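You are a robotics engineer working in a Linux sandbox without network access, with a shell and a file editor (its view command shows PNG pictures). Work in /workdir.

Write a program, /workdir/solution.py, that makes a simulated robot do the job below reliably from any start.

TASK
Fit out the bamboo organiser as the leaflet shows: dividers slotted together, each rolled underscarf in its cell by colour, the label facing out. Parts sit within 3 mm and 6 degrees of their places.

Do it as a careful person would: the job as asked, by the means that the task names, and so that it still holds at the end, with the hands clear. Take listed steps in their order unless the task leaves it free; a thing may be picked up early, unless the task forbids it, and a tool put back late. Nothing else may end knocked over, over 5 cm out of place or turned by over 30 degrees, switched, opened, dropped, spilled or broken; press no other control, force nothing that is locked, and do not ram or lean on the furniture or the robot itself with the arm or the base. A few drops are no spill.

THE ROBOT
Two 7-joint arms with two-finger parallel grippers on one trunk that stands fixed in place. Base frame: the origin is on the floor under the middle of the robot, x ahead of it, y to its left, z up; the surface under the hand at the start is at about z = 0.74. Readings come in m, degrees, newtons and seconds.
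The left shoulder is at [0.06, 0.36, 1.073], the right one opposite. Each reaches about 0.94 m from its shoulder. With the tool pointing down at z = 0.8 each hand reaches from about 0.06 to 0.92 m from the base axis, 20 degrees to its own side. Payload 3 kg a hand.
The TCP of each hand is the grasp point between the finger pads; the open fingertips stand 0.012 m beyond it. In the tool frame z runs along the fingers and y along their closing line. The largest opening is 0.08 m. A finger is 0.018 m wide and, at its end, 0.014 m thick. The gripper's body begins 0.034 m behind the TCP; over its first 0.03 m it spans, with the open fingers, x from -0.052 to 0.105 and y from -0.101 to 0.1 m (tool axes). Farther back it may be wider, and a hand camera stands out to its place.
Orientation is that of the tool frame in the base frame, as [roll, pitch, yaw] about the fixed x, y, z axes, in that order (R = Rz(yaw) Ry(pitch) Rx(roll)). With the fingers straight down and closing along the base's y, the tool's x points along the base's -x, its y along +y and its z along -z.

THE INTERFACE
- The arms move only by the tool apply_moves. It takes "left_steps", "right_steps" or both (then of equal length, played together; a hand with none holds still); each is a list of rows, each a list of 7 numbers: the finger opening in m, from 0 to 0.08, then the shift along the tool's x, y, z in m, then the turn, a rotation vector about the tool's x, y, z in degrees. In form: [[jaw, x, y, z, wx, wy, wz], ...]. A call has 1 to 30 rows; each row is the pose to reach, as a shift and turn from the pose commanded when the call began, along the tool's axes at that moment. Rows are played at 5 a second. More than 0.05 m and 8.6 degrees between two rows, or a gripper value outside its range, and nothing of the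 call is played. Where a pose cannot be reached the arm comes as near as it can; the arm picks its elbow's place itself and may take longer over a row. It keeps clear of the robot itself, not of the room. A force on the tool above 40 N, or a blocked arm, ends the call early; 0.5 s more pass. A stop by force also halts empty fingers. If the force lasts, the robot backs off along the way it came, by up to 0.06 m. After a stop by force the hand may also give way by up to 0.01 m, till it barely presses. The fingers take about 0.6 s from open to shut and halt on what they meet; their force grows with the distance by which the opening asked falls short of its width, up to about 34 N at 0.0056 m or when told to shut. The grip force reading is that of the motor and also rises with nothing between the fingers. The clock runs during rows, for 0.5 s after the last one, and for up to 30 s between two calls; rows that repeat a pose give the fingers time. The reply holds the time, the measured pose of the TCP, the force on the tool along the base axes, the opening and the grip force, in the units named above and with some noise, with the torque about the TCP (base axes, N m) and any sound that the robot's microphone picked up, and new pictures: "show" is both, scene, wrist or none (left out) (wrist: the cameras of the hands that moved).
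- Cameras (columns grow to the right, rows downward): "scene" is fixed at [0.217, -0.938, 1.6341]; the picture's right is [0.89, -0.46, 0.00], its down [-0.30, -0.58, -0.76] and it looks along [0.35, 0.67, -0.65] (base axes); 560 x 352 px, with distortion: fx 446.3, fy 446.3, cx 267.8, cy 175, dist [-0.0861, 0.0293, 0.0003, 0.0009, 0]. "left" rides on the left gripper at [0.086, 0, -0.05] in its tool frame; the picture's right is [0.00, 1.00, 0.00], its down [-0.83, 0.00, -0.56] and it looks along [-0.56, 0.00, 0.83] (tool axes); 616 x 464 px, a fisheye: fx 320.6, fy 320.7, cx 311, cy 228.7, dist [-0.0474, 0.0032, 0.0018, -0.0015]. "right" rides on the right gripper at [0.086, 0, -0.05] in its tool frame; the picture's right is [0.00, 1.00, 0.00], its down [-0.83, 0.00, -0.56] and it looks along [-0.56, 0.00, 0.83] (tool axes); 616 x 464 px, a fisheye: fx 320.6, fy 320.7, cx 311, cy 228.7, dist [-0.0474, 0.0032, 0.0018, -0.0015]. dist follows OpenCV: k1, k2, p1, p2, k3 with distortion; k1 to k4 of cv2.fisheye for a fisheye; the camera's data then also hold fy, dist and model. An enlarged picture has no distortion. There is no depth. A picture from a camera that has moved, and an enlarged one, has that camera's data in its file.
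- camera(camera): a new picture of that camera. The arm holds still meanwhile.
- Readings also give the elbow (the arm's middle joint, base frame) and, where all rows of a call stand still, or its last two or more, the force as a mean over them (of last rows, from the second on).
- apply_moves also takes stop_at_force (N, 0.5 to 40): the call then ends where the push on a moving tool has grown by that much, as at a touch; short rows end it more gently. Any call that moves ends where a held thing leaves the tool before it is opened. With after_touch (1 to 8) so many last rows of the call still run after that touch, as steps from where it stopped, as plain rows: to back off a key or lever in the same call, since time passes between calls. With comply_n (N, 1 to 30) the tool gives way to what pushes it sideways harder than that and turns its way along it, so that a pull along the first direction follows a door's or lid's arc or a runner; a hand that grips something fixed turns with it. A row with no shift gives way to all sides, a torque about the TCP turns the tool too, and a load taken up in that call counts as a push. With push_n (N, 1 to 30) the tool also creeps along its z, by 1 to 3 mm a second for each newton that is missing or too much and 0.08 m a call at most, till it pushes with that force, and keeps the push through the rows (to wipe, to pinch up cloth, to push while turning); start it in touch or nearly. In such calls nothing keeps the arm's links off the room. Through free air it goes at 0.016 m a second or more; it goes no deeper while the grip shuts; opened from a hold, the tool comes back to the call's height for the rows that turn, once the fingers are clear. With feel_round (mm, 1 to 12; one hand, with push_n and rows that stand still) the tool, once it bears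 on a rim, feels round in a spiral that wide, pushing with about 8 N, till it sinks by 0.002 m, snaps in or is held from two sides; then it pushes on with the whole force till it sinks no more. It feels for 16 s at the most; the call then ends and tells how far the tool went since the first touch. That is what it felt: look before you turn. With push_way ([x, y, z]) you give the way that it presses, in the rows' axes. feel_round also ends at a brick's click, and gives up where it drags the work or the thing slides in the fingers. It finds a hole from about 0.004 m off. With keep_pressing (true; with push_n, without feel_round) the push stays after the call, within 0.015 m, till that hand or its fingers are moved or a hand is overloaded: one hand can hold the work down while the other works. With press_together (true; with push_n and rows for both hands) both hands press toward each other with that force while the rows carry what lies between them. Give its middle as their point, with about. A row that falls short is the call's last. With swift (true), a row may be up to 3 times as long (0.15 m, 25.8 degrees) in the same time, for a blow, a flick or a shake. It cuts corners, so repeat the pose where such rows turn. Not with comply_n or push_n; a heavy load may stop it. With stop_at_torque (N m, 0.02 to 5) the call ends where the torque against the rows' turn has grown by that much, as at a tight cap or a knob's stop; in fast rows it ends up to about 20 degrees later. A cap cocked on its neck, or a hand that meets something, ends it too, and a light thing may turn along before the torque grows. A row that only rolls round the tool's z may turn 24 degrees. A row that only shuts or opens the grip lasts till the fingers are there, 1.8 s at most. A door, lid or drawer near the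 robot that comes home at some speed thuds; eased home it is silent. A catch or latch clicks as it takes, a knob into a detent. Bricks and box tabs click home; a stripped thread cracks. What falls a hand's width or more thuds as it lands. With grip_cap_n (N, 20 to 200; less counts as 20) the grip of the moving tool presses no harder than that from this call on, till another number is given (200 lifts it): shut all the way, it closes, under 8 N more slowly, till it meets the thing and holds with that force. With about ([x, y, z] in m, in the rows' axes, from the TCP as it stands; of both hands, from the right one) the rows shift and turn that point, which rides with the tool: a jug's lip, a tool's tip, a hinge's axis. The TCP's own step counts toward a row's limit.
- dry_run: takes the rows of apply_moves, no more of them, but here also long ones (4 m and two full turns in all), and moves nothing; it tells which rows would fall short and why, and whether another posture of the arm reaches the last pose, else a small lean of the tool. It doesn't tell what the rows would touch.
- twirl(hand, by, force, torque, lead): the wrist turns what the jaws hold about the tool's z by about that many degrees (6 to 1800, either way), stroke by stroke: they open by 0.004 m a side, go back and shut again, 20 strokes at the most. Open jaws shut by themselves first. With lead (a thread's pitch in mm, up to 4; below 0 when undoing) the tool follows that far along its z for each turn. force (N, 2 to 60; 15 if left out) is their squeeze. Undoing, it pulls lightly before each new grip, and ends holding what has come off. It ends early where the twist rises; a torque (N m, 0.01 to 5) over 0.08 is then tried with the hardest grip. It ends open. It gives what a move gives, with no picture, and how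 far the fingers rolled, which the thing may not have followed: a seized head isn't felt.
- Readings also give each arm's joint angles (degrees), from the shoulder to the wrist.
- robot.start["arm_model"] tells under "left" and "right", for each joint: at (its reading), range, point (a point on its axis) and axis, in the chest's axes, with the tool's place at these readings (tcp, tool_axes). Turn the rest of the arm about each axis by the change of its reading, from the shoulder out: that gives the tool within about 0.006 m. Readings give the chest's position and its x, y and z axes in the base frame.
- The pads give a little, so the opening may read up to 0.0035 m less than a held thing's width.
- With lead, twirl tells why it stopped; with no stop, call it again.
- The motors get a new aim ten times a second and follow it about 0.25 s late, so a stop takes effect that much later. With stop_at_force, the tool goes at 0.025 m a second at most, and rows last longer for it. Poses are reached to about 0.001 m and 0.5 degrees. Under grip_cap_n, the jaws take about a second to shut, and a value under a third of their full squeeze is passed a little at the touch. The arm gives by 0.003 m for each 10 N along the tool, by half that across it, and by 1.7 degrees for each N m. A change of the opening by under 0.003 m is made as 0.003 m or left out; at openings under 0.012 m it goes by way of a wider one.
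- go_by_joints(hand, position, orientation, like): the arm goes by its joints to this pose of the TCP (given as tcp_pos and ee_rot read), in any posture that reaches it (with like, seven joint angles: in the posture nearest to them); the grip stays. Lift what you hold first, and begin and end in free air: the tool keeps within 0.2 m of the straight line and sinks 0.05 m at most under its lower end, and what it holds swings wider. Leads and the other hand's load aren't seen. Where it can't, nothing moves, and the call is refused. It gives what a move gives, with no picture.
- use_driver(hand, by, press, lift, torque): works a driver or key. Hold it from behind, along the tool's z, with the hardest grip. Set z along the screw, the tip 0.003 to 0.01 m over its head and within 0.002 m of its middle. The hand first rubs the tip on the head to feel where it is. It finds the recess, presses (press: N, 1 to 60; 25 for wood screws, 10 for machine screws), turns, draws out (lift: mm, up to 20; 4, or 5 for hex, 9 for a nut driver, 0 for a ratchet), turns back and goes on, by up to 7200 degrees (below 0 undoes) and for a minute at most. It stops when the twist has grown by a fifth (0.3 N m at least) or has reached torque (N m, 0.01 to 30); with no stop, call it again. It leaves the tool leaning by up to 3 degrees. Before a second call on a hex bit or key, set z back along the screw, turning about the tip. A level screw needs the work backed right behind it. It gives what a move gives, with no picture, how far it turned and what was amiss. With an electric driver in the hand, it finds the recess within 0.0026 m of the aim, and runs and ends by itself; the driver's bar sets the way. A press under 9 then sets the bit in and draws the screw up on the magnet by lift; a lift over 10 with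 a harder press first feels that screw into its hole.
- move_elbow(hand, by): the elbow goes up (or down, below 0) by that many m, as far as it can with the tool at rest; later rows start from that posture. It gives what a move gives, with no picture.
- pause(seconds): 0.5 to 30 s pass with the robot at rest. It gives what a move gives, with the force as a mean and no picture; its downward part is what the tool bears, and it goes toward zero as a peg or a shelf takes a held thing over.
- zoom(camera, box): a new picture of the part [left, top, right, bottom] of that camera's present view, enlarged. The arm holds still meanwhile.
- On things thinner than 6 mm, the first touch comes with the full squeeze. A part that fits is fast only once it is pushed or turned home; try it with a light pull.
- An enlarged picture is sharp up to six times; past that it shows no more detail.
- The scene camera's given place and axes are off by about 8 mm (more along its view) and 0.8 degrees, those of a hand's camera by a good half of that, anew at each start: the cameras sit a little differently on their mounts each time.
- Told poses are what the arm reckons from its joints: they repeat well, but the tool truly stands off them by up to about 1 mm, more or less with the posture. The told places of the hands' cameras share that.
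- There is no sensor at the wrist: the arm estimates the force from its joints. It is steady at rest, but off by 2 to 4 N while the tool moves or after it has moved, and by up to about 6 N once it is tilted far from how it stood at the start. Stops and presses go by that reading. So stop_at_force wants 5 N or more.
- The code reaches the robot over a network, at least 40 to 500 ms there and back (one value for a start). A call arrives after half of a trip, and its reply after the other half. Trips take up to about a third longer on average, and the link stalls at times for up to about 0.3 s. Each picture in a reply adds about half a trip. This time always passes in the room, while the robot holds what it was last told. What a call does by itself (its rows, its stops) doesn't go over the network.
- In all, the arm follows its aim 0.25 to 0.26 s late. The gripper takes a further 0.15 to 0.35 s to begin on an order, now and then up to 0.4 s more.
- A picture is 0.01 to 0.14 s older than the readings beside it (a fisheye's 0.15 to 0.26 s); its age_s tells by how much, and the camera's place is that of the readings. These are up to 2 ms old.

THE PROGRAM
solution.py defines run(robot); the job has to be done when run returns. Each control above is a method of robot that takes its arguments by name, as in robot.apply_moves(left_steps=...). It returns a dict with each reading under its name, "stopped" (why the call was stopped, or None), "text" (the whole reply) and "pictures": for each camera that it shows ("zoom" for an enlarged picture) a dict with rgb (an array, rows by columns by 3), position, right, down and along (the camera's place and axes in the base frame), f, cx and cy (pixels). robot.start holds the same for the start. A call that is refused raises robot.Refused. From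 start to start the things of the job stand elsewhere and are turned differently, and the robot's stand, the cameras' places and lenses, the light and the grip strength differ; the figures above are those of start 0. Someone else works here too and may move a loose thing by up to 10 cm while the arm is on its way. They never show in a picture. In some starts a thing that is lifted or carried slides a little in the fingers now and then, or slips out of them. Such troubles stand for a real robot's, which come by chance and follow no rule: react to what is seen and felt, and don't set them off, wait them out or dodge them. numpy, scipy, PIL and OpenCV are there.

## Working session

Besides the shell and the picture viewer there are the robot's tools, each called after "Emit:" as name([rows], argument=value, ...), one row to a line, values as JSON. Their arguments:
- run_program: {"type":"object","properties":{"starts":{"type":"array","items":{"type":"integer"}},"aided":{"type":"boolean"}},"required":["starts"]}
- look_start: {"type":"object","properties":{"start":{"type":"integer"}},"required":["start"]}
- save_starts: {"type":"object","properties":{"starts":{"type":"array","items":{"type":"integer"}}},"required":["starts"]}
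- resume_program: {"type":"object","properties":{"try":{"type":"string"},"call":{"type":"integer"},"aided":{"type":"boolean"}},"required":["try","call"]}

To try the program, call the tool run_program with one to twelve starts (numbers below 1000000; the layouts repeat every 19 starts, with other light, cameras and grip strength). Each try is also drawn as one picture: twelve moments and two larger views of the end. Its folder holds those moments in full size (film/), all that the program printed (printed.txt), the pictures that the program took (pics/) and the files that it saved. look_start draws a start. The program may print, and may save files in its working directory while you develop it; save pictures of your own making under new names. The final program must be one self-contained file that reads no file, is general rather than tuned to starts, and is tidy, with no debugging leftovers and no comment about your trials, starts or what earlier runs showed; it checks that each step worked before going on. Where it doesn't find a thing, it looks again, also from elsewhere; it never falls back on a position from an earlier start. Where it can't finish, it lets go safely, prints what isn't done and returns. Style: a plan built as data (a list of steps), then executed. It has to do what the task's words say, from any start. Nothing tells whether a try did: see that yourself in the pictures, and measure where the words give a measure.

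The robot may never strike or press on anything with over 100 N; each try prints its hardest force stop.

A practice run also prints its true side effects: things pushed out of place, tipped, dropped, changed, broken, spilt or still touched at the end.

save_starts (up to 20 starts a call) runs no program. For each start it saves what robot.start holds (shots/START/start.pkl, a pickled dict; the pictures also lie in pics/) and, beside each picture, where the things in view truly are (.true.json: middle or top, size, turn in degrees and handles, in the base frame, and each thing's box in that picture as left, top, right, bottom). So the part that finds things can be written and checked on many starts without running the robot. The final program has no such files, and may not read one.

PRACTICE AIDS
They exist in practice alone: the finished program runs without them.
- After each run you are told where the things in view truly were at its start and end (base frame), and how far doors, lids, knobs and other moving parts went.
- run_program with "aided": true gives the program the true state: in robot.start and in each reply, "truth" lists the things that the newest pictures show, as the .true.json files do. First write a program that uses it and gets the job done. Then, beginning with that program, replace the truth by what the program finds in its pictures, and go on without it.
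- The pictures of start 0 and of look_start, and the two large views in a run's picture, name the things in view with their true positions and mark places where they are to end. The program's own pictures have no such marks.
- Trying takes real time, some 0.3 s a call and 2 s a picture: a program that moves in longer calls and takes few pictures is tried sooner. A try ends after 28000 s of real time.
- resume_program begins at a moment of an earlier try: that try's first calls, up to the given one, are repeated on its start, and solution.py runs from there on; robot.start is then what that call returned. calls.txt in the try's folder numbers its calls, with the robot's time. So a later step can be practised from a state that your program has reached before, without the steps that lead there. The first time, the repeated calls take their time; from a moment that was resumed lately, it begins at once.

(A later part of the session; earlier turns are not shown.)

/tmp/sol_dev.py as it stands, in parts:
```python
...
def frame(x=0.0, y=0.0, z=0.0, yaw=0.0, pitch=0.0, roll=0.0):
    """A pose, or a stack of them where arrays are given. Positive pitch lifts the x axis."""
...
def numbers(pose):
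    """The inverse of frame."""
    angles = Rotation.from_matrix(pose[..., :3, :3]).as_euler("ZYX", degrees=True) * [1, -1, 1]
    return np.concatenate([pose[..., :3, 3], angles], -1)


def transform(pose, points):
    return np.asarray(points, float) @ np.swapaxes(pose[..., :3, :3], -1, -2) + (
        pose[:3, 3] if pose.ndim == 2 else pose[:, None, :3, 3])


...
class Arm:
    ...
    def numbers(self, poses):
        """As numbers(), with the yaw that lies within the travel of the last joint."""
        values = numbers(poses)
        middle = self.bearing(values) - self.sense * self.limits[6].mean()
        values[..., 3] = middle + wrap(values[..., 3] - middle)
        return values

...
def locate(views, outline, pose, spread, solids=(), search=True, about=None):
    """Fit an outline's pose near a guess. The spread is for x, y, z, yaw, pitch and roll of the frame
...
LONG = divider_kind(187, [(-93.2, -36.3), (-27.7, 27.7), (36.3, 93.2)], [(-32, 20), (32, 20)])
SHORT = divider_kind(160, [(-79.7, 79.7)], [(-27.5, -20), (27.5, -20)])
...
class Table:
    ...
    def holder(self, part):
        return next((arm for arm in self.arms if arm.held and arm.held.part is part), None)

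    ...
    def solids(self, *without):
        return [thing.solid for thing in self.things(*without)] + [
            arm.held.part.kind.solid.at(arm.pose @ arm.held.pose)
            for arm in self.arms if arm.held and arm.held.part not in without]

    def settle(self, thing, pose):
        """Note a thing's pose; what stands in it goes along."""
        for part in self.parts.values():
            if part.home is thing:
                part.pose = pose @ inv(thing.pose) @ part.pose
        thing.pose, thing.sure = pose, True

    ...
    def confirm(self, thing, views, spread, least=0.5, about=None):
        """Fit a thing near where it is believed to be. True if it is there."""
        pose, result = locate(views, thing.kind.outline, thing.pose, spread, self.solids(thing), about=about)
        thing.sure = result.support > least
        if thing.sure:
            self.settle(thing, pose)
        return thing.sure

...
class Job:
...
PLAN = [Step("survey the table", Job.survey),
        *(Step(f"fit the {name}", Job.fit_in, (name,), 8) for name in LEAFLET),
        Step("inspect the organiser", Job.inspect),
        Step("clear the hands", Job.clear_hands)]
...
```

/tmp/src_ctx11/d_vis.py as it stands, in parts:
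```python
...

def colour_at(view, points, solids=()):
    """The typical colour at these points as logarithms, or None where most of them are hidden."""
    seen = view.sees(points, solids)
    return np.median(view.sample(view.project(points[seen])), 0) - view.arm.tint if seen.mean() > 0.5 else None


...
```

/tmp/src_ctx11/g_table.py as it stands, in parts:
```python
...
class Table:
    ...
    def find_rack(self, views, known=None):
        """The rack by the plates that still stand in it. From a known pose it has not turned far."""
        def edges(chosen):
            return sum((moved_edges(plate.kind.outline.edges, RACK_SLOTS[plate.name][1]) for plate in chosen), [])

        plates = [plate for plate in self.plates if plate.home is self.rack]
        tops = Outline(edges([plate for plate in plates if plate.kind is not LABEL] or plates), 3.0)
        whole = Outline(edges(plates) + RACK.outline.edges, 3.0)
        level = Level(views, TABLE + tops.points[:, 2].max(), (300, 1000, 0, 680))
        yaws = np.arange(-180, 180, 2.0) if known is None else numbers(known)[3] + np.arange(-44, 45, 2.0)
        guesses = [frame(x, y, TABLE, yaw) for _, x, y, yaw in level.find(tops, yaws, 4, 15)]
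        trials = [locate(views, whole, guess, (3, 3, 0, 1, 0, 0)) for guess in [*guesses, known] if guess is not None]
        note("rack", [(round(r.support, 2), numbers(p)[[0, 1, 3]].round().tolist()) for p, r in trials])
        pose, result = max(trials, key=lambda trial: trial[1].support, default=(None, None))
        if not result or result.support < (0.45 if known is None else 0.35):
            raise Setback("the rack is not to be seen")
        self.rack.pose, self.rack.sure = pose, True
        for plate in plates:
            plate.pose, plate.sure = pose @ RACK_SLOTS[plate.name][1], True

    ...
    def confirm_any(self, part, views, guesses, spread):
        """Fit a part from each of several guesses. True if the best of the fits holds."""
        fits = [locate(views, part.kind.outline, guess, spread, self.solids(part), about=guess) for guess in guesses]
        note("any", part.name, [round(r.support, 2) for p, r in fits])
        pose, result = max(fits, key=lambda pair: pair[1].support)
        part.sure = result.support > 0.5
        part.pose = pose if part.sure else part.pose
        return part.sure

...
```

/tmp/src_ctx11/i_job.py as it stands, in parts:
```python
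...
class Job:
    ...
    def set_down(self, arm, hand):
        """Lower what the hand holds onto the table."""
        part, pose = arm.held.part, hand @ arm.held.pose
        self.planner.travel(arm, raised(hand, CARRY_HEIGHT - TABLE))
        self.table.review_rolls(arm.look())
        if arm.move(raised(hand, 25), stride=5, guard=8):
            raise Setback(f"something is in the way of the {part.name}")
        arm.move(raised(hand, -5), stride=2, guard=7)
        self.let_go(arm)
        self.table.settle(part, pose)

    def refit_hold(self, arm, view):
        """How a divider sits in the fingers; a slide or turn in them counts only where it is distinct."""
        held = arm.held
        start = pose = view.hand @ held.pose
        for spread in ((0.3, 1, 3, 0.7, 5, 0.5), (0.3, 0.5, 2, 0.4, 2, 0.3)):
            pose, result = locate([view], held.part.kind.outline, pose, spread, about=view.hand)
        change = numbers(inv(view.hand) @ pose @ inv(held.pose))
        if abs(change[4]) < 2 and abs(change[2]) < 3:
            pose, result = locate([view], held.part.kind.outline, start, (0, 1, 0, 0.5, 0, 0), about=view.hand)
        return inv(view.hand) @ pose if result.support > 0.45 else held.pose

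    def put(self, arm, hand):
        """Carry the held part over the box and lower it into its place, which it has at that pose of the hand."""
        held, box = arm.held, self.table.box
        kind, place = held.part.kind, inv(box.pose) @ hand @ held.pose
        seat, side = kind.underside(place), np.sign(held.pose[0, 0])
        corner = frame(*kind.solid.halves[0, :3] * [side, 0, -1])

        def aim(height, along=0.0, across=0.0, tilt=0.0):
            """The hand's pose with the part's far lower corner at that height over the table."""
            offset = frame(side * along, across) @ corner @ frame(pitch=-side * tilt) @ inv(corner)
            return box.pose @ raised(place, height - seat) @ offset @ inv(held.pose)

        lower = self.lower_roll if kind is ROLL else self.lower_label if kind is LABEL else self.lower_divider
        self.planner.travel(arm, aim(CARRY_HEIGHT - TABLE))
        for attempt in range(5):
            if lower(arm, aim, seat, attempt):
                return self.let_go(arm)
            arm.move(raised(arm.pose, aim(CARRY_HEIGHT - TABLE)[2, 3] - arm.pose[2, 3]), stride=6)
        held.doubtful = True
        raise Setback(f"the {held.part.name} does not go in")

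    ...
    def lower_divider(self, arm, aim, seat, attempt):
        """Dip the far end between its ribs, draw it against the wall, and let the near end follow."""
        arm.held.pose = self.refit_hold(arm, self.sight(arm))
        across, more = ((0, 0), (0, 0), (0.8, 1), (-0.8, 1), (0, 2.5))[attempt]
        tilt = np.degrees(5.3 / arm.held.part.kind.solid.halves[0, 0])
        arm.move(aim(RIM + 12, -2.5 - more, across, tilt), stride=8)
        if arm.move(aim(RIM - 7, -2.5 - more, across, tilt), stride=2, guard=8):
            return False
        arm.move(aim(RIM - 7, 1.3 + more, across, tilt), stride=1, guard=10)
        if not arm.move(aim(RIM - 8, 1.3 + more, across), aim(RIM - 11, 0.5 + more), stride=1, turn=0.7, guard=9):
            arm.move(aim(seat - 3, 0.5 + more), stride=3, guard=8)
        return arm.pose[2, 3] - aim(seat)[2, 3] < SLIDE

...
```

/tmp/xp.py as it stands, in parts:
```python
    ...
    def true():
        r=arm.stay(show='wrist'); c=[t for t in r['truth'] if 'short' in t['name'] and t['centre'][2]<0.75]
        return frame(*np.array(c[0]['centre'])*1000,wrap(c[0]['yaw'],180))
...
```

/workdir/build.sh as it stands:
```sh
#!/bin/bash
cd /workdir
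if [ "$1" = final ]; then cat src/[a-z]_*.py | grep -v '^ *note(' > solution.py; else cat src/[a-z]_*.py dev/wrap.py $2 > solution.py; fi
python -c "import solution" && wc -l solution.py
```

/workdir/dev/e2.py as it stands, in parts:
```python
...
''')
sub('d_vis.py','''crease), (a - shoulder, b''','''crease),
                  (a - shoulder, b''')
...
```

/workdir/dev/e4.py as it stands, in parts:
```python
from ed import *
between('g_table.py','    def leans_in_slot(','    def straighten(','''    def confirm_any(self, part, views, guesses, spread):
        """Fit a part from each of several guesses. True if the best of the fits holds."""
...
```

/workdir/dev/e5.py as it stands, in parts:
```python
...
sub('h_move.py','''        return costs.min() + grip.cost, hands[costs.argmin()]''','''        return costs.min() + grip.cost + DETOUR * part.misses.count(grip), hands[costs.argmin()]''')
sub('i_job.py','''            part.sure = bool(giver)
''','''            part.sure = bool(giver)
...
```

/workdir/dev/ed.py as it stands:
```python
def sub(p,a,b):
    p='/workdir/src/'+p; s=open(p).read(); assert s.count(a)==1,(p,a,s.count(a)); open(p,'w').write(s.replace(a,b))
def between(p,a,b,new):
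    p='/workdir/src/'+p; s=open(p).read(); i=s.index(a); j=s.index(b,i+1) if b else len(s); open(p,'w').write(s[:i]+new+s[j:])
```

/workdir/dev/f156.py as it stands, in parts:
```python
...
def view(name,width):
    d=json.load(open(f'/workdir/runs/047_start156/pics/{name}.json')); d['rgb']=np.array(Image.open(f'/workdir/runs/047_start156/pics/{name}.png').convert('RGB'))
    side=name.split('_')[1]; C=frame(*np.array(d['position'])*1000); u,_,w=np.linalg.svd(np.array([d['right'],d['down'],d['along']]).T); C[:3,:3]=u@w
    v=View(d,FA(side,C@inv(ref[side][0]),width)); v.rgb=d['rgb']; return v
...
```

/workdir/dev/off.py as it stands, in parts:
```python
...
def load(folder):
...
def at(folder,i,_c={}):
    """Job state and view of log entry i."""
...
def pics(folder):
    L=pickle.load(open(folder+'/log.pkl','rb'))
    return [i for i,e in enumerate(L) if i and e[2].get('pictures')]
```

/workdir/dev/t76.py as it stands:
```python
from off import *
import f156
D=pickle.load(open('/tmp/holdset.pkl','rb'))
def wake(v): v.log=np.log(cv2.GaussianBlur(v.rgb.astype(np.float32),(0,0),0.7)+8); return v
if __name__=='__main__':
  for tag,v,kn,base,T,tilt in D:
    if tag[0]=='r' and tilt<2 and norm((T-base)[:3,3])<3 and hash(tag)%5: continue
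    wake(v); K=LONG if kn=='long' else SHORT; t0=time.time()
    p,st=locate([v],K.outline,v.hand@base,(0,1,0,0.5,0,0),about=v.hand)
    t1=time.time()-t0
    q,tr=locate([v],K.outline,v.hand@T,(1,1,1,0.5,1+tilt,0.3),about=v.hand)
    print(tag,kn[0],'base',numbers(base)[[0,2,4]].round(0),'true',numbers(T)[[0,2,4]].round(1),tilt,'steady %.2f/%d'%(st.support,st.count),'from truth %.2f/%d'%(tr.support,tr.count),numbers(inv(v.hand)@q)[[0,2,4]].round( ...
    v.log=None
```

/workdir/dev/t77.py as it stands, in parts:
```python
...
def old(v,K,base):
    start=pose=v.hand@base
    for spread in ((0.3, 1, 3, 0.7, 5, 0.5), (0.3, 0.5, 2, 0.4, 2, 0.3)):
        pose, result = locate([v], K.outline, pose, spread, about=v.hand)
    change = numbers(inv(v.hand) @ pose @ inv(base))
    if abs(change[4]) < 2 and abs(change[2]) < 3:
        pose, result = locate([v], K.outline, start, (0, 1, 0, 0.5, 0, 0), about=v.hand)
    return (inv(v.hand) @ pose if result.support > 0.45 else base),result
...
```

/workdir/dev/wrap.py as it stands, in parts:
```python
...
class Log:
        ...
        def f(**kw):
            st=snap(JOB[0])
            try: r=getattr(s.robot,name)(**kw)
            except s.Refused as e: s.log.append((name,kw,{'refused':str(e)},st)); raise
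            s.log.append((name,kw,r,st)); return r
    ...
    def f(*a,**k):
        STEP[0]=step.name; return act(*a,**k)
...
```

```bash
cd /workdir/dev; cat > t80.py <<'E'
from t77 import *
def one(d):
    tag,v,kn,base,T,tilt=d; wake(v); K=LONG if kn=='long' else SHORT
    def fitted(pose,spread): return locate([v],K.outline,pose,spread,about=v.hand)
    F=[fitted(g,(0,1,1,0.5,0,0)) for g in v.hand@frame(z=-np.arange(0,17,2.))@base]
    S=np.array([f[1].support for f in F]); k=int(np.argmax(S[1:]))+1
    o=old(v,K,base); n=old(v,K,inv(v.hand)@F[k][0]); v.log=None
    return tag,kn,base,T,tilt,o,n,S
if __name__=='__main__':
    R=Pool(2).map(one,D,4); pickle.dump(R,open('/tmp/R80.pkl','wb'))
    for b1,b2 in ((9,0),(0.1,-9),(0.1,0),(0.1,0.05),(0.05,0.05),(0.05,0.1),(0,0.1),(0.15,-9)):
        bad=[]
        for tag,kn,base,T,tilt,o,n,S in R:
            p=n[0] if S[1:].max()>S[0]+b1 and n[1].support>o[1].support+b2 else o[0]
            e=(numbers(p)-numbers(T))[[0,2,4]]; true=(numbers(T)-numbers(base))[[0,2,4]]
            if abs(true[2])<7 and (abs(e[1])>3.5 or abs(e[2])>2.5+tilt): bad.append((tag,true.round(0),e.round(0),round(o[1].support,2),round(n[1].support,2)))
        print(b1,b2,len(bad),len(R))
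        if (b1,b2) in((0.1,-9),(0.1,0)): 
            for b in bad: print('  ',*b)
E
time python t80.py
```

```text
9 0 30 182
0.1 -9 13 182
   x145/73 [ -4. -16.  -4.] [4. 8. 4.] 0.7 0.65
   x145/831 [ -3. -13.   0.] [ 1. -2. -6.] 0.53 0.63
   x145/834 [ -4. -13.  -0.] [ 1. -3. -6.] 0.57 0.58
   x149/114 [  7. -14.  -2.] [-7.  4.  2.] 0.42 0.61
   x152/72 [-1. -7.  6.] [ 1. -5. -6.] 0.55 0.69
   x152/74 [-0. -6.  5.] [ 0. -4. -5.] 0.78 0.75
   x156/47 [ 1. -9.  6.] [-1.  1. -6.] 0.73 0.64
   x156/49 [  1. -10.   6.] [-1.  1. -6.] 0.82 0.67
   x156/60 [  1. -11.   6.] [-1.  1. -6.] 0.71 0.64
   x156/70 [  0. -12.   2.] [-0. -4. -2.] 0.63 0.82
   r115/57 [ 0.  0. -0.] [-1. -4. -1.] 0.81 0.8
   r116/55 [-1. -6.  0.] [ 0.  6. -3.] 0.65 0.66
   r119/38 [ -1. -10.   0.] [ 0. 12. -2.] 0.62 0.55
0.1 0 12 182
   x145/73 [ -4. -16.  -4.] [4. 9. 6.] 0.7 0.65
   x145/831 [ -3. -13.   0.] [ 1. -2. -6.] 0.53 0.63
   x145/834 [ -4. -13.  -0.] [ 1. -3. -6.] 0.57 0.58
   x149/48 [ -0. -10.  -1.] [ 2. -1.  5.] 0.61 0.59
   x149/71 [-1. -6.  0.] [2. 2. 3.] 0.68 0.66
   x149/114 [  7. -14.  -2.] [-7.  4.  2.] 0.42 0.61
   x152/72 [-1. -7.  6.] [ 1. -5. -6.] 0.55 0.69
   x152/85 [-2. -6.  2.] [3. 2. 4.] 0.76 0.76
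   x156/70 [  0. -12.   2.] [-0. -4. -2.] 0.63 0.82
   r115/57 [ 0.  0. -0.] [-1. -4. -1.] 0.81 0.8
   r116/55 [-1. -6.  0.] [ 0.  6. -3.] 0.65 0.66
   r119/38 [ -1. -10.   0.] [ 0. 12. -2.] 0.62 0.55
0.1 0.05 13 182
0.05 0.05 13 182
0.05 0.1 14 182
0 0.1 14 182
0.15 -9 12 182
real	1m13.420s
user	2m24.313s
sys	0m0.822s
```

```bash
cd /workdir/dev; python - <<'E'
from ed import *
between('i_job.py','    def refit_hold','    def put(','''    def refit_hold(self, arm, view):
        """How a divider sits in the fingers; a slide or turn in them counts only where it is distinct."""
        def fitted(pose, *spreads):
            for spread in spreads:
                pose, result = locate([view], arm.held.part.kind.outline, pose, spread, about=view.hand)
            return pose, result

        def refitted(start):
            pose, result = fitted(start, (0.3, 1, 3, 0.7, 5, 0.5), (0.3, 0.5, 2, 0.4, 2, 0.3))
            change = numbers(inv(view.hand) @ pose @ inv(start) @ view.hand)
            return fitted(start, (0, 1, 0, 0.5, 0, 0)) if abs(change[4]) < 2 and abs(change[2]) < 3 else (pose, result)

        guesses = view.hand @ frame(z=range(0, -17, -2)) @ arm.held.pose
        steady, *slides = (fitted(guess, (0, 1, 1, 0.5, 0, 0)) for guess in guesses)
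        slid = best_fit(slides)
        starts = [guesses[0], slid[0]] if slid[1].support > steady[1].support + 0.1 else guesses[:1]
        pose, result = best_fit(map(refitted, starts))
        return inv(view.hand) @ pose if result.support > 0.45 else arm.held.pose

''')
sub('d_vis.py','def colour_at(','''def best_fit(fits):
    """Of several poses with their fits, the one with the most support."""
    return max(fits, key=lambda pair: pair[1].support, default=(None, None))


def colour_at(''')
sub('g_table.py','pose, result = max(trials, key=lambda trial: trial[1].support, default=(None, None))','pose, result = best_fit(trials)')
sub('g_table.py','pose, result = max(fits, key=lambda pair: pair[1].support)','pose, result = best_fit(fits)')
E
sed -n 1,60p ../src/b_geom.py; ls -d ../runs/04* ../runs/05* | head -80; for d in ../runs/0[34]*; do [ -f $d/log.pkl ] && echo -n "$(basename $d) "; done
```

```text
# ---------------------------------------------------------------- geometry

UP = np.array([0.0, 0.0, 1.0])


def frame(x=0.0, y=0.0, z=0.0, yaw=0.0, pitch=0.0, roll=0.0):
    """A pose, or a stack of them where arrays are given. Positive pitch lifts the x axis."""
    x, y, z, yaw, pitch, roll = np.broadcast_arrays(x, y, z, yaw, pitch, roll)
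    angles = np.stack([yaw, -pitch, roll], -1).reshape(-1, 3)
    pose = np.tile(np.eye(4), x.shape + (1, 1))
    pose[..., :3, :3] = Rotation.from_euler("ZYX", angles, degrees=True).as_matrix().reshape(x.shape + (3, 3))
    pose[..., :3, 3] = np.stack([x, y, z], -1)
    return pose


def frames(*choices):
    """The stack of poses for all combinations of the choices for x, y, z, yaw, pitch and roll."""
    return frame(*np.array(list(product(*map(np.atleast_1d, choices))), float).T)


def numbers(pose):
    """The inverse of frame."""
    angles = Rotation.from_matrix(pose[..., :3, :3]).as_euler("ZYX", degrees=True) * [1, -1, 1]
    return np.concatenate([pose[..., :3, 3], angles], -1)


def transform(pose, points):
    return np.asarray(points, float) @ np.swapaxes(pose[..., :3, :3], -1, -2) + (
        pose[:3, 3] if pose.ndim == 2 else pose[:, None, :3, 3])


def unit(vectors):
    return vectors / np.maximum(norm(vectors, axis=-1, keepdims=True), 1e-12)


def wrap(angle, period=360.0):
    return (angle + period / 2) % period - period / 2


def angle_between(a, b):
    return np.degrees(np.arccos(np.clip((unit(a) * unit(b)).sum(-1), -1, 1)))


def face_normals(directions):
    i, j = np.triu_indices(directions.shape[-2], 1)
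    return unit(np.cross(directions[..., i, :], directions[..., j, :]) + [0, 0, 1e-9])


@dataclass
class Solid:
    """Convex pieces, each spanned from its centre by half-lengths along shared directions."""
    centres: np.ndarray
    halves: np.ndarray
    directions: np.ndarray = field(default_factory=lambda: np.eye(3))

    @staticmethod
    def blocks(*spans):
        spans = np.array(spans, float).reshape(-1, 3, 2)
        return Solid(spans.mean(2), np.ptp(spans, axis=2) / 2)

../runs/040_start112
../runs/040_start113
../runs/040_start114
../runs/040_start115
../runs/041_start116
../runs/041_start117
../runs/041_start118
../runs/041_start119
../runs/041_start120
../runs/041_start121
../runs/041_start122
../runs/041_start123
../runs/041_start124
../runs/041_start125
../runs/041_start126
../runs/041_start127
../runs/042_start123
../runs/043_start123
../runs/044_start123
../runs/045_start128
../runs/045_start129
../runs/045_start130
../runs/045_start131
../runs/045_start132
../runs/045_start133
../runs/045_start134
../runs/045_start135
../runs/045_start136
../runs/045_start137
../runs/045_start138
../runs/045_start139
../runs/046_start140
../runs/046_start141
../runs/046_start142
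../runs/046_start143
../runs/046_start144
../runs/046_start145
../runs/046_start146
../runs/046_start147
../runs/046_start148
../runs/046_start149
../runs/046_start150
../runs/046_start151
../runs/047_start152
../runs/047_start153
../runs/047_start154
../runs/047_start155
../runs/047_start156
../runs/047_start157
../runs/047_start158
../runs/047_start159
../runs/047_start160
../runs/047_start161
../runs/048_start156
../runs/049_start156
../runs/050_start156
../runs/051_start140
../runs/051_start145
../runs/051_start149
../runs/051_start152
../runs/051_start156
030_start94 031_start100 031_start101 031_start96 031_start97 031_start98 031_start99 032_start98 033_start101 034_start97 036_start102 036_start105 036_start111 037_start111 038_start111 039_start111 040_start112 040_start113 040_start114 040_start115 041_start116 041_start117 041_start118 041_start119 041_start120 041_start121 041_start122 041_start123 041_start124 041_start125 041_start126 041_start127 042_start123 043_start123 044_start123 045_start128 045_start129 045_start130 045_start131 045_start132 045_start133 045_start134 045_start135 045_start136 045_start137 045_start138 045_start139 048_start156 
```

```bash
cd /workdir/dev; cat > t81.py <<'E'
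from off import *
from multiprocessing import Pool
def one(f):
    out=[]
    for i in pics(f):
        try: job,v=at(f,i)
        except Exception as e: continue
        if v is None or v.arm.held or not v.truth or job.table.rack.pose is None: continue
        T=job.table; tip=(v.hand@frame(z=-50))[:3,3]
        for p in T.plates[:4]:
            if p.pose is None or not p.sure or p.home is T.box or T.holder(p): continue
            l=transform(inv(p.pose),tip)
            if abs(l[1])<4 and abs(l[0])<90 and 5<l[2]<25 and p.pose[2,2]>0.99:
                t=min((t for t in v.truth if 'divider' in t['name']),key=lambda t:norm(np.array(t['centre'])*1000-p.pose[:3,3]),default=None)
                if t is None: continue
                c=np.array(t['centre'])*1000; base=p.pose.copy(); home=p.home; p.home=None
                row=[]
                for off in (0,-5,5,-8,8):
                    p.pose,p.sure=base@frame(off),True
                    ok=T.confirm(p,[v],(2.5,2.5,.3,1,0,0),.4); e0=-transform(inv(p.pose),c)[0]
                    G=p.pose@frame(range(-9,10,3))
                    F=[locate([v],p.kind.outline,g,(1,.3,0,.2,0,0),T.solids(p),about=g) for g in G]
                    row.append((e0,[(-transform(inv(a),c)[0],b.support) for a,b in F]))
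                p.pose,p.home,p.sure=base,home,True
                out.append((f[-12:],i,p.name,l[0],row))
    return out
if __name__=='__main__':
    fs=sorted(glob.glob('/workdir/runs/04[0158]_*'))
    R=sum(Pool(2).map(one,fs,1),[]); pickle.dump(R,open('/tmp/R81.pkl','wb')); print(len(R))
E
time python t81.py
cat > t82.py <<'E'
import pickle,numpy as np
R=pickle.load(open('/tmp/R81.pkl','rb'))
for kind in('long','short'):
  Q=[r for r in R if kind in r[2]]
  for k,off in enumerate((0,-5,5,-8,8)):
    e=np.array([r[4][k][0] for r in Q]); s='%s off %d n %d old: %.1f/%.1f/%d'%(kind,off,len(Q),np.median(abs(e)),abs(e).max(),(abs(e)>2.5).sum())
    for bonus in(0,0.02,0.04,0.06):
        e=[]
        for r in Q:
            F=np.array(r[4][k][1]); S=F[:,1].copy(); S[3]+=bonus; e.append(F[S.argmax(),0])
        e=abs(np.array(e)); s+='  b%.2f: %.1f/%.1f/%d'%(bonus,np.median(e),e.max(),(e>2.5).sum())
    print(s)
E
python t82.py
```

```text
227
long off 0 n 115 old: 0.5/14.4/1  b0.00: 0.9/10.6/25  b0.02: 0.7/14.4/10  b0.04: 0.6/14.4/7  b0.06: 0.6/14.4/2
long off -5 n 115 old: 5.6/19.4/92  b0.00: 0.9/28.3/28  b0.02: 0.9/28.3/41  b0.04: 1.1/28.3/52  b0.06: 3.5/19.4/60
long off 5 n 115 old: 3.0/9.4/73  b0.00: 0.8/7.0/29  b0.02: 1.0/9.2/32  b0.04: 1.2/9.2/34  b0.06: 1.8/9.2/38
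long off -8 n 115 old: 6.8/22.4/115  b0.00: 1.0/28.3/28  b0.02: 1.2/28.3/40  b0.04: 1.7/28.3/53  b0.06: 4.0/22.3/58
long off 8 n 115 old: 6.7/9.9/113  b0.00: 0.9/9.1/13  b0.02: 0.9/10.0/17  b0.04: 1.0/10.0/26  b0.06: 1.2/10.0/41
short off 0 n 112 old: 0.5/2.2/0  b0.00: 0.9/10.0/37  b0.02: 0.7/9.0/26  b0.04: 0.6/9.0/13  b0.06: 0.5/9.0/8
short off -5 n 112 old: 4.6/6.9/80  b0.00: 1.0/14.5/33  b0.02: 1.3/14.4/51  b0.04: 3.7/6.9/58  b0.06: 4.4/6.9/62
short off 5 n 112 old: 3.5/7.6/79  b0.00: 1.0/6.6/34  b0.02: 0.9/6.6/31  b0.04: 1.0/6.6/30  b0.06: 1.7/7.7/42
short off -8 n 112 old: 8.3/11.5/112  b0.00: 0.9/14.5/31  b0.02: 1.1/14.5/46  b0.04: 1.4/10.9/52  b0.06: 7.0/9.9/58
short off 8 n 112 old: 5.8/9.7/109  b0.00: 0.9/5.4/23  b0.02: 1.0/5.4/26  b0.04: 1.0/9.0/32  b0.06: 1.2/9.8/39
real	7m10.105s
user	14m11.689s
sys	0m1.778s
```

```bash
cd /workdir/dev; python - <<'E'
from ed import *
sub('i_job.py','''        """Lower what the hand holds onto the table."""
        part, pose = arm.held.part, hand @ arm.held.pose
''','''        """Lower what the hand holds onto the table. If its hold was in doubt, it has to be found anew there."""
        part, pose, doubtful = arm.held.part, hand @ arm.held.pose, arm.held.doubtful
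''')
sub('i_job.py','''        self.table.settle(part, pose)

    def refit''','''        part.pose, part.sure = pose, not doubtful

    def refit''')
sub('i_job.py','((0, 0), (0, 0), (0.8, 1), (-0.8, 1), (0, 2.5))','((0, 0), (0, 0), (0.8, 1), (-0.8, 2), (0, 4))')
E
cat ../src/f_search.py; cat ../src/c_arm.py; ls *.py | tr '\n' ' '
```

```text
# ---------------------------------------------------------------- looking for a strayed part

def one_per_cell(places, costs):
    """The index of the cheapest place in each cell of a unit grid, the cheapest first."""
    order = np.argsort(costs)
    return order[np.sort(np.unique(np.rint(places[order]), axis=0, return_index=True)[1])]


class Sighting:
    """A view with its edges, and with how far each line of sight goes before it meets something known."""

    def __init__(self, view, solids):
        self.view, self.eye = view, view.camera[:3, 3]
        grid = view.grid()
        depth = np.min([solid.entry(self.eye, view.rays(grid.reshape(-1, 2)), 1.5) for solid in solids], 0)
        self.depth = depth.reshape(grid.shape[:2]) * np.where(view.clear(grid), 1, -1)
        self.edges = smoothed(edge_field(view.log), 2.0)

    def read(self, points):
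        """The pixels of the points, whether they are in sight, and the edges there."""
        pixels = self.view.project(points)
        columns, rows = np.moveaxis(np.rint(pixels).astype(int).clip(0, np.array(self.edges.shape[::-1]) - 1), -1, 0)
        return pixels, norm(points - self.eye, axis=-1) < self.depth[rows // 4, columns // 4], self.edges[rows, columns]


class Search:
    """Tries very many poses of a part against a few views. It cannot be where the firm solids are, but
    it may have pushed the loose ones a little aside."""

    TRIALS = 30000

    def __init__(self, part, views, firm, loose):
        self.part, self.kind, self.views, self.firm, self.loose = part, part.kind, views, firm, loose
        self.sightings = [Sighting(view, firm + loose) for view in views]
        self.random = np.random.default_rng(0)

    def unlikeness(self, marks, upright=0.0):
        """How far the colours seen at each set of marks are from the part's."""
        total, count, colours = 0.18, 0.7, self.part.colour + self.kind.shade * np.square(upright)
        for sighting in self.sightings:
            pixels, seen, _ = sighting.read(marks)
            distances = colour_distance(sighting.view.sample(pixels) - sighting.view.arm.tint, colours)
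            total, count = total + seen * np.minimum(distances, 0.5), count + seen
        return (total / count).mean(1)

    def score(self, poses):
        """How well each pose lays the part's sketch on edges and its marks on their colours."""
        sketch, total, count = self.kind.sketch, 0, 0
        points, ways = transform(poses, sketch.points), sketch.ways @ np.swapaxes(poses[:, :3, :3], 1, 2)
        for sighting in self.sightings:
            shown = sketch.shown(transform(inv(poses), sighting.eye[None]))
            pixels, seen, edges = sighting.read(points[shown])
            way = unit(sighting.view.project(points[shown] + ways[shown]) - pixels) @ [1, -1j]
            owners = np.nonzero(shown)[0]
            total = total + np.bincount(owners, seen * (edges * way ** 2).real, len(poses))
            count = count + np.bincount(owners, 0.5 + 0.5 * seen, len(poses))
        unlike = self.unlikeness(transform(poses, self.kind.marks), 1 - abs(poses[:, 2:3, 1:2]))
        return total / count * np.exp(-unlike / 0.2)

    def fitting(self, poses, slack):
        """Which poses rest on something and take up no other thing's room."""
        firm, loose = (self.kind.solid.gaps(poses, solids) for solids in (self.firm, self.loose))
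        fits = (firm > -slack) & (np.minimum(firm, loose) < 3 + slack)
        for solid in self.loose:
            distinct = norm(poses[:, :3, 3] - solid.centres, axis=1) > 12
            fits &= distinct | (self.kind.solid.gaps(poses, [solid]) > -slack)
        return fits

    def roll_trials(self, points):
        """Poses, mostly standing or lying, round the points that look most like the roll."""
        points, count = points[np.argsort(self.unlikeness(points[:, None]))[:self.TRIALS]], self.TRIALS
        square = self.random.random(count) < 0.6
        pitch = np.where(square, self.random.choice([0, 90], count), self.random.uniform(0, 90, count))
        return frame(*points.T, self.random.uniform(0, 360, count), pitch)

    def plate_trials(self, points):
        """Poses with a long edge through points at which the edges of all views agree on one direction."""
        readings = (sighting.read(points) for sighting in self.sightings)
        strengths = sum(seen * np.sqrt(abs(edges)) for _, seen, edges in readings)
        points, planes = points[np.argsort(-strengths)[:2 * self.TRIALS]], 0
        for sighting in self.sightings:
            pixels, seen, edges = sighting.read(points)
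            onward = sighting.view.rays(pixels + np.c_[np.cos(np.angle(edges) / 2), np.sin(np.angle(edges) / 2)])
            normals = unit(np.cross(points - sighting.eye, onward))
            planes = planes + np.sqrt(seen * abs(edges))[:, None, None] * normals[:, :, None] * normals[:, None]
        values, vectors = np.linalg.eigh(planes)
        chosen = np.repeat(one_per_cell(points / 14, 60 * values[:, 0] - values.sum(1))[:self.TRIALS // 50], 50)
        x, y, z = vectors[chosen, :, 0].T
        along, turn, side = self.random.uniform(-1, 1, (3, len(chosen)))
        edge = frame(*points[chosen].T, np.degrees(np.arctan2(y, x)), np.degrees(np.arcsin(z)), 115 * turn)
        length, _, height = self.kind.solid.halves[0]
        return edge @ frame(along * length, 0, -height, roll=180 * (side > 0.2))

    def find(self, middle):
        """The part's pose, at rest within 170 mm of the middle, or None."""
        round_part = self.kind is ROLL
        points = self.random.uniform([-170, -170, 20 * round_part], [170, 170, 125], (20 * self.TRIALS, 3))
        points += [*middle, TABLE]
        poses = self.roll_trials(points) if round_part else self.plate_trials(points)
        poses = np.concatenate([poses, frame(z=-np.arange(120.0)) @ self.part.pose])
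        spread, slack = (np.array([5, 5, 5, 0, 12, 12]), 7) if round_part else (np.array([14, 2.5, 2.5, 2, 2, 20]), 3)
        for size in (1, 1, 0.7, 0.5, 0.3, 0.2):
            scores = np.concatenate([self.score(batch) for batch in np.array_split(poses, 10)])
            order = np.argsort(-scores)[:1500]
            order = order[self.fitting(poses[order], slack + 7 * size)]
            places = np.c_[poses[order, :3, 3] / (4 + 8 * size), poses[order, :3, 2]]
            order = order[one_per_cell(places, -scores[order])[:60]]
            if not len(order):
                return None
            best = poses[order]
            changes = size * spread * self.random.standard_normal((60 * len(best), 6))
            poses = np.concatenate([best, np.repeat(best, 60, 0) @ frame(*changes.T)])
        found, screens = [], self.firm[1:] + self.loose
        for pose, score in zip(best[:12], scores[order]):
            for size in (0.4, 0.16):
                pose, result = locate(self.views, self.kind.outline, pose, size * spread, screens, about=pose)
            if result.support > 0.5 and score > 0.1 and self.fitting(pose[None], slack)[0]:
                found.append((result.support * score, pose))
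        note("cand", *[(round(float(s), 3), numbers(p).round().tolist()) for s, p in sorted(found, key=lambda f: -f[0])[:1]], scores[order[0]].round(2))
        return max(found, key=lambda pair: pair[0])[1] if found else None


# ---------------------------------------------------------------- the arms

TOOL_TO_HAND = np.diag([-1.0, 1.0, -1.0])
CAMERA_IN_HAND = np.array([-86.0, 0.0, 50.0])
WIDEST = 80.0


def hand_solid(jaw, whole=True):
    """The room that a hand takes up, or only those pieces of it that its own camera sees."""
    fingers = [(-wide, wide, side * jaw / 2, side * (jaw / 2 + thick), low, high) for side in (-1, 1)
               for wide, thick, low, high in ((9, 14, -12, 6), (10, 20, 6, 15), (11, 27, 15, 34))]
    rest = [(-9, 9, -jaw / 2, jaw / 2, -12, 34), (25, 52, -20, 20, 36, 75), (-105, -25, -18, 18, 36, 92),
            (-30, 30, -90, 90, 110, 160), (-56, 56, -56, 56, 110, 300)]
    return Solid.blocks(*fingers, (-27, 27, -102, 102, 34, 110), *(rest if whole else []))


class Link:
    """The robot's controls, keeping the newest readings."""

    def __init__(self, robot):
        self.robot, self.readings = robot, robot.start

    def call(self, control, **arguments):
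        try:
            reply = getattr(self.robot, control)(**arguments)
        except self.robot.Refused as refusal:
            raise Setback(f"{control} was refused: {refusal}") from refusal
        if "left_tcp_pos" in reply:
            self.readings = reply
        return reply


class Arm:
    def __init__(self, link, side):
        self.link, self.side = link, side
        self.jaw = WIDEST
        self.held = None
        self.mount, self.tint = np.zeros(6), np.zeros(3)
        self.elbow_limit = 400.0
        start = link.robot.start
        model, axes = start["arm_model"][side], np.array(start["chest axes"])
        chest = np.array(start["chest position"])
        self.joints_then, self.limits = np.array(model["at"]), np.array(model["range"])
        self.pivots = (np.array(model["point"]) @ axes + chest) * 1000
        self.axes = unit(np.array(model["axis"]) @ axes)
        self.tcp_then = (np.array(model["tcp"]) @ axes + chest) * 1000
        self.hand_then = (np.array(model["tool_axes"]) @ axes).T @ TOOL_TO_HAND
        self.sense = np.sign(self.axes[0, 2])
        self.rest = frame(440, self.pivots[0, 1], 1180)

    def reading(self, name):
        return np.array(self.link.readings[f"{self.side}_{name}"])

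    @property
    def pose(self):
        pose = frame(*self.reading("tcp_pos") * 1000)
        pose[:3, :3] = Rotation.from_euler("xyz", self.reading("ee_rot"), degrees=True).as_matrix() @ TOOL_TO_HAND
        return pose

    @property
    def width(self):
        return float(self.reading("width")) * 1000

    def bearing(self, points):
        return np.degrees(np.arctan2(points[..., 1] - self.pivots[0, 1], points[..., 0] - self.pivots[0, 0]))

    def numbers(self, poses):
        """As numbers(), with the yaw that lies within the travel of the last joint."""
        values = numbers(poses)
        middle = self.bearing(values) - self.sense * self.limits[6].mean()
        values[..., 3] = middle + wrap(values[..., 3] - middle)
        return values

    def forward(self, joints):
        turn, shift = np.tile(np.eye(3), (len(joints), 1, 1)), np.zeros((len(joints), 3))
        pivots, axes = [], []
        for pivot, axis, angle in zip(self.pivots, self.axes, np.radians(joints - self.joints_then).T):
            pivots.append(turn @ pivot + shift)
            axes.append(turn @ axis)
            turn = turn @ Rotation.from_rotvec(angle[:, None] * axis).as_matrix()
            shift = pivots[-1] - turn @ pivot
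        return turn @ self.tcp_then + shift, turn @ self.hand_then, np.stack(pivots, 1), np.stack(axes, 1)

    def solve(self, poses, joints, free, rounds):
        """Joints for the poses by least motion of the free ones, and the room that they have left."""
        joints = joints.copy()
        for _ in range(rounds):
            tcp, hand, pivots, axes = self.forward(joints)
            twist = Rotation.from_matrix(poses[:, :3, :3] @ np.swapaxes(hand, 1, 2)).as_rotvec()
            error = np.c_[poses[:, :3, 3] - tcp, 300 * twist]
            slopes = np.concatenate([np.cross(axes, tcp[:, None] - pivots), 300 * axes], 2)[:, free]
            damped = np.swapaxes(slopes, 1, 2) @ slopes + 30 * np.eye(6)
            step = (slopes @ np.linalg.solve(damped, error[..., None]))[..., 0]
            joints[:, free] += np.degrees(step / np.maximum(1, abs(step).max(1, keepdims=True) / 0.35))
        room = np.minimum(joints - self.limits[:, 0], self.limits[:, 1] - joints)
        room[:, 3] = np.minimum(room[:, 3] + 5, joints[:, 3] - 30)
        fine = (norm(error, axis=1) < 3) & (pivots[:, 3, 1] < self.elbow_limit)
        return joints, np.where(fine, room.min(1), -1.0)

    def posture(self, poses):
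        """The joints that reach each pose with the elbow up, and their room in degrees."""
        values = self.numbers(poses)
        joints = np.tile([0.0, 25, 0, 115, 0, 40, 0], (len(poses), 1))
        joints[:, 0] = self.sense * self.bearing(values)
        joints[:, 6] = joints[:, 0] - self.sense * values[:, 3]
        return self.solve(poses, joints, [0, 1, 3, 4, 5, 6], 14)

    def rows_in_hand(self, path):
        """How many poses of the path the arm follows before its drifting elbow has to be set up again."""
        joints = self.reading("joint angles")[None]
        for count, pose in enumerate(path):
            joints, room = self.solve(pose[None], joints, list(range(7)), 4)
            if room[0] < 3 or abs(joints[0, 2]) > 35:
                return count
        return len(path)

    def set_elbow_up(self, pose):
        angles = Rotation.from_matrix(pose[:3, :3] @ TOOL_TO_HAND).as_euler("xyz", degrees=True)
        self.link.call("go_by_joints", hand=self.side, position=(pose[:3, 3] / 1000).tolist(),
                       orientation=angles.tolist(), like=self.posture(pose[None])[0][0].tolist())

    def path(self, stops, stride, turn):
        """Poses from the present one through the stops, at most a stride and a turn apart."""
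        values = self.numbers(np.array([self.pose, *stops]))
        legs = []
        for a, b in zip(values, values[1:]):
            count = max(norm((b - a)[:3]) / stride, abs(b - a)[3:].sum() / turn, 1)
            legs.append(np.linspace(a, b, int(np.ceil(count)) + 1)[1:])
        return frame(*np.vstack(legs).T)

    def play(self, path, guard=None, **options):
        """One call of rows. True if the guard force ended it."""
        steps = inv(self.pose) @ path
        turns = Rotation.from_matrix(steps[:, :3, :3]).as_rotvec(degrees=True) @ TOOL_TO_HAND
        rows = np.c_[np.full(len(path), self.jaw / 1000), steps[:, :3, 3] @ TOOL_TO_HAND / 1000, turns]
        options[f"{self.side}_steps"] = rows.tolist()
        stopped = self.link.call("apply_moves", **options, **({"stop_at_force": guard} if guard else {}))["stopped"]
        if stopped and "left the tool" in stopped:
            self.lose_hold()
        self.check_hold()
        if stopped and not (guard and "force" in stopped):
            raise Setback(stopped)
        if not stopped and norm(self.pose[:3, 3] - path[-1, :3, 3]) > (30 if "push_n" in options else 8):
            raise Setback(f"the {self.side} hand fell short of its aim")
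        return bool(stopped)

    def check_hold(self):
        if self.held and self.width < self.held.width / 2:
            self.lose_hold()

    def lose_hold(self):
        lost, self.held = self.held, None
        lost.part.pose, lost.part.sure = self.pose @ lost.pose, False
        raise Setback(f"the {lost.part.name} is no longer between the fingers")

    def move(self, *stops, stride=20.0, turn=5.0, guard=None):
        """Go straight through the stops. True if the guard force ended the move."""
        path = self.path(stops, stride, turn)
        return any(self.play(path[first:first + 30], guard) for first in range(0, len(path), 30))

    def sweep(self, *stops):
        """A long move through free air, which keeps the elbow from swinging out."""
        path = self.path(stops, *((25.0, 6.0) if self.held else (42.0, 7.8)))
        while len(path):
            count = self.rows_in_hand(path[:30])
            if not count or count < len(path[:30]) and abs(self.reading("joint angles")[2]) > 6:
                self.set_elbow_up(self.pose if count else path[0])
                count = self.rows_in_hand(path[:30])
            if not count:
                raise Setback(f"the {self.side} arm has no room to go on")
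            self.play(path[:count])
            path = path[count:]

    def wipe(self, shift, force):
        """Go along the table with a steady push down on it, as far as the elbow allows."""
        path = self.path([self.pose, shift @ self.pose], 7, 5)
        path = np.concatenate([path[[0] * 5], path[1:self.rows_in_hand(path)]])[:30]
        self.play(path, guard=2.5 * force, push_n=force, push_way=(-self.pose[2, :3] @ TOOL_TO_HAND).tolist())

    def stay(self, jaw=None, **options):
        self.jaw = self.jaw if jaw is None else jaw
        options[f"{self.side}_steps"] = [[self.jaw / 1000, 0, 0, 0, 0, 0, 0]]
        reply = self.link.call("apply_moves", **options)
        self.check_hold()
        return reply

    def look(self):
        return View(self.stay(show="wrist")["pictures"][self.side], self)


ana1.py ana2.py base.py cases.py collect.py drop.py e1.py e2.py e3.py e4.py e5.py ed.py exp1.py exp2.py exp3.py exp4.py exp5.py exp6.py exp7.py exp8.py f156.py found.py g1.py g2.py g3.py hold.py holdset.py hunt.py judge.py judge2.py kin.py lay.py mkcases.py mkres.py mont.py off.py r1.py r2.py replay.py s2.py s3.py s4.py shots.py showlog.py sim.py swing.py t1.py t10.py t11.py t12.py t13.py t14.py t15.py t16.py t17.py t18.py t19.py t2.py t20.py t21.py t22.py t23.py t24.py t25.py t26.py t27.py t28.py t29.py t3.py t30.py t31.py t32.py t33.py t34.py t35.py t36.py t37.py t38.py t39.py t4.py t40.py t41.py t42.py t43.py t44.py t45.py t46.py t47.py t48.py t49.py t5.py t50.py t51.py t52.py t53.py t54.py t55.py t56.py t57.py t58.py t59.py t6.py t60.py t61.py t62.py t63.py t64.py t65.py t66.py t67.py t68.py t69.py t7.py t70.py t71.py t72.py t73.py t74.py t75.py t76.py t77.py t78.py t79.py t8.py t80.py t81.py t82.py t9.py tr2.py trace.py unsure.py vis0.py wrap.py x_edge.py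 x_plates.py x_rolls.py 
```

```bash
cd /workdir; cat > dev/exp9.py <<'E'


# experiment: wrong belief along the length of held dividers
_take=Job.take; _DONE=set()
def _new_take(self,part,arm,grip):
    _take(self,part,arm,grip)
    if part.kind in (LONG,SHORT) and part.name not in _DONE:
        sign=1 if int(self.table.box.pose[0,3])%2 else -1
        off=sign*[10,-4.5,-10,4.5][len(_DONE)]; _DONE.add(part.name)
        arm.held.pose=arm.held.pose@frame(off); print('offset',part.name,off)
Job.take=_new_take
del PLAN[5:-1]
E
./build.sh dev dev/exp9.py
```

```text
1789 solution.py
```

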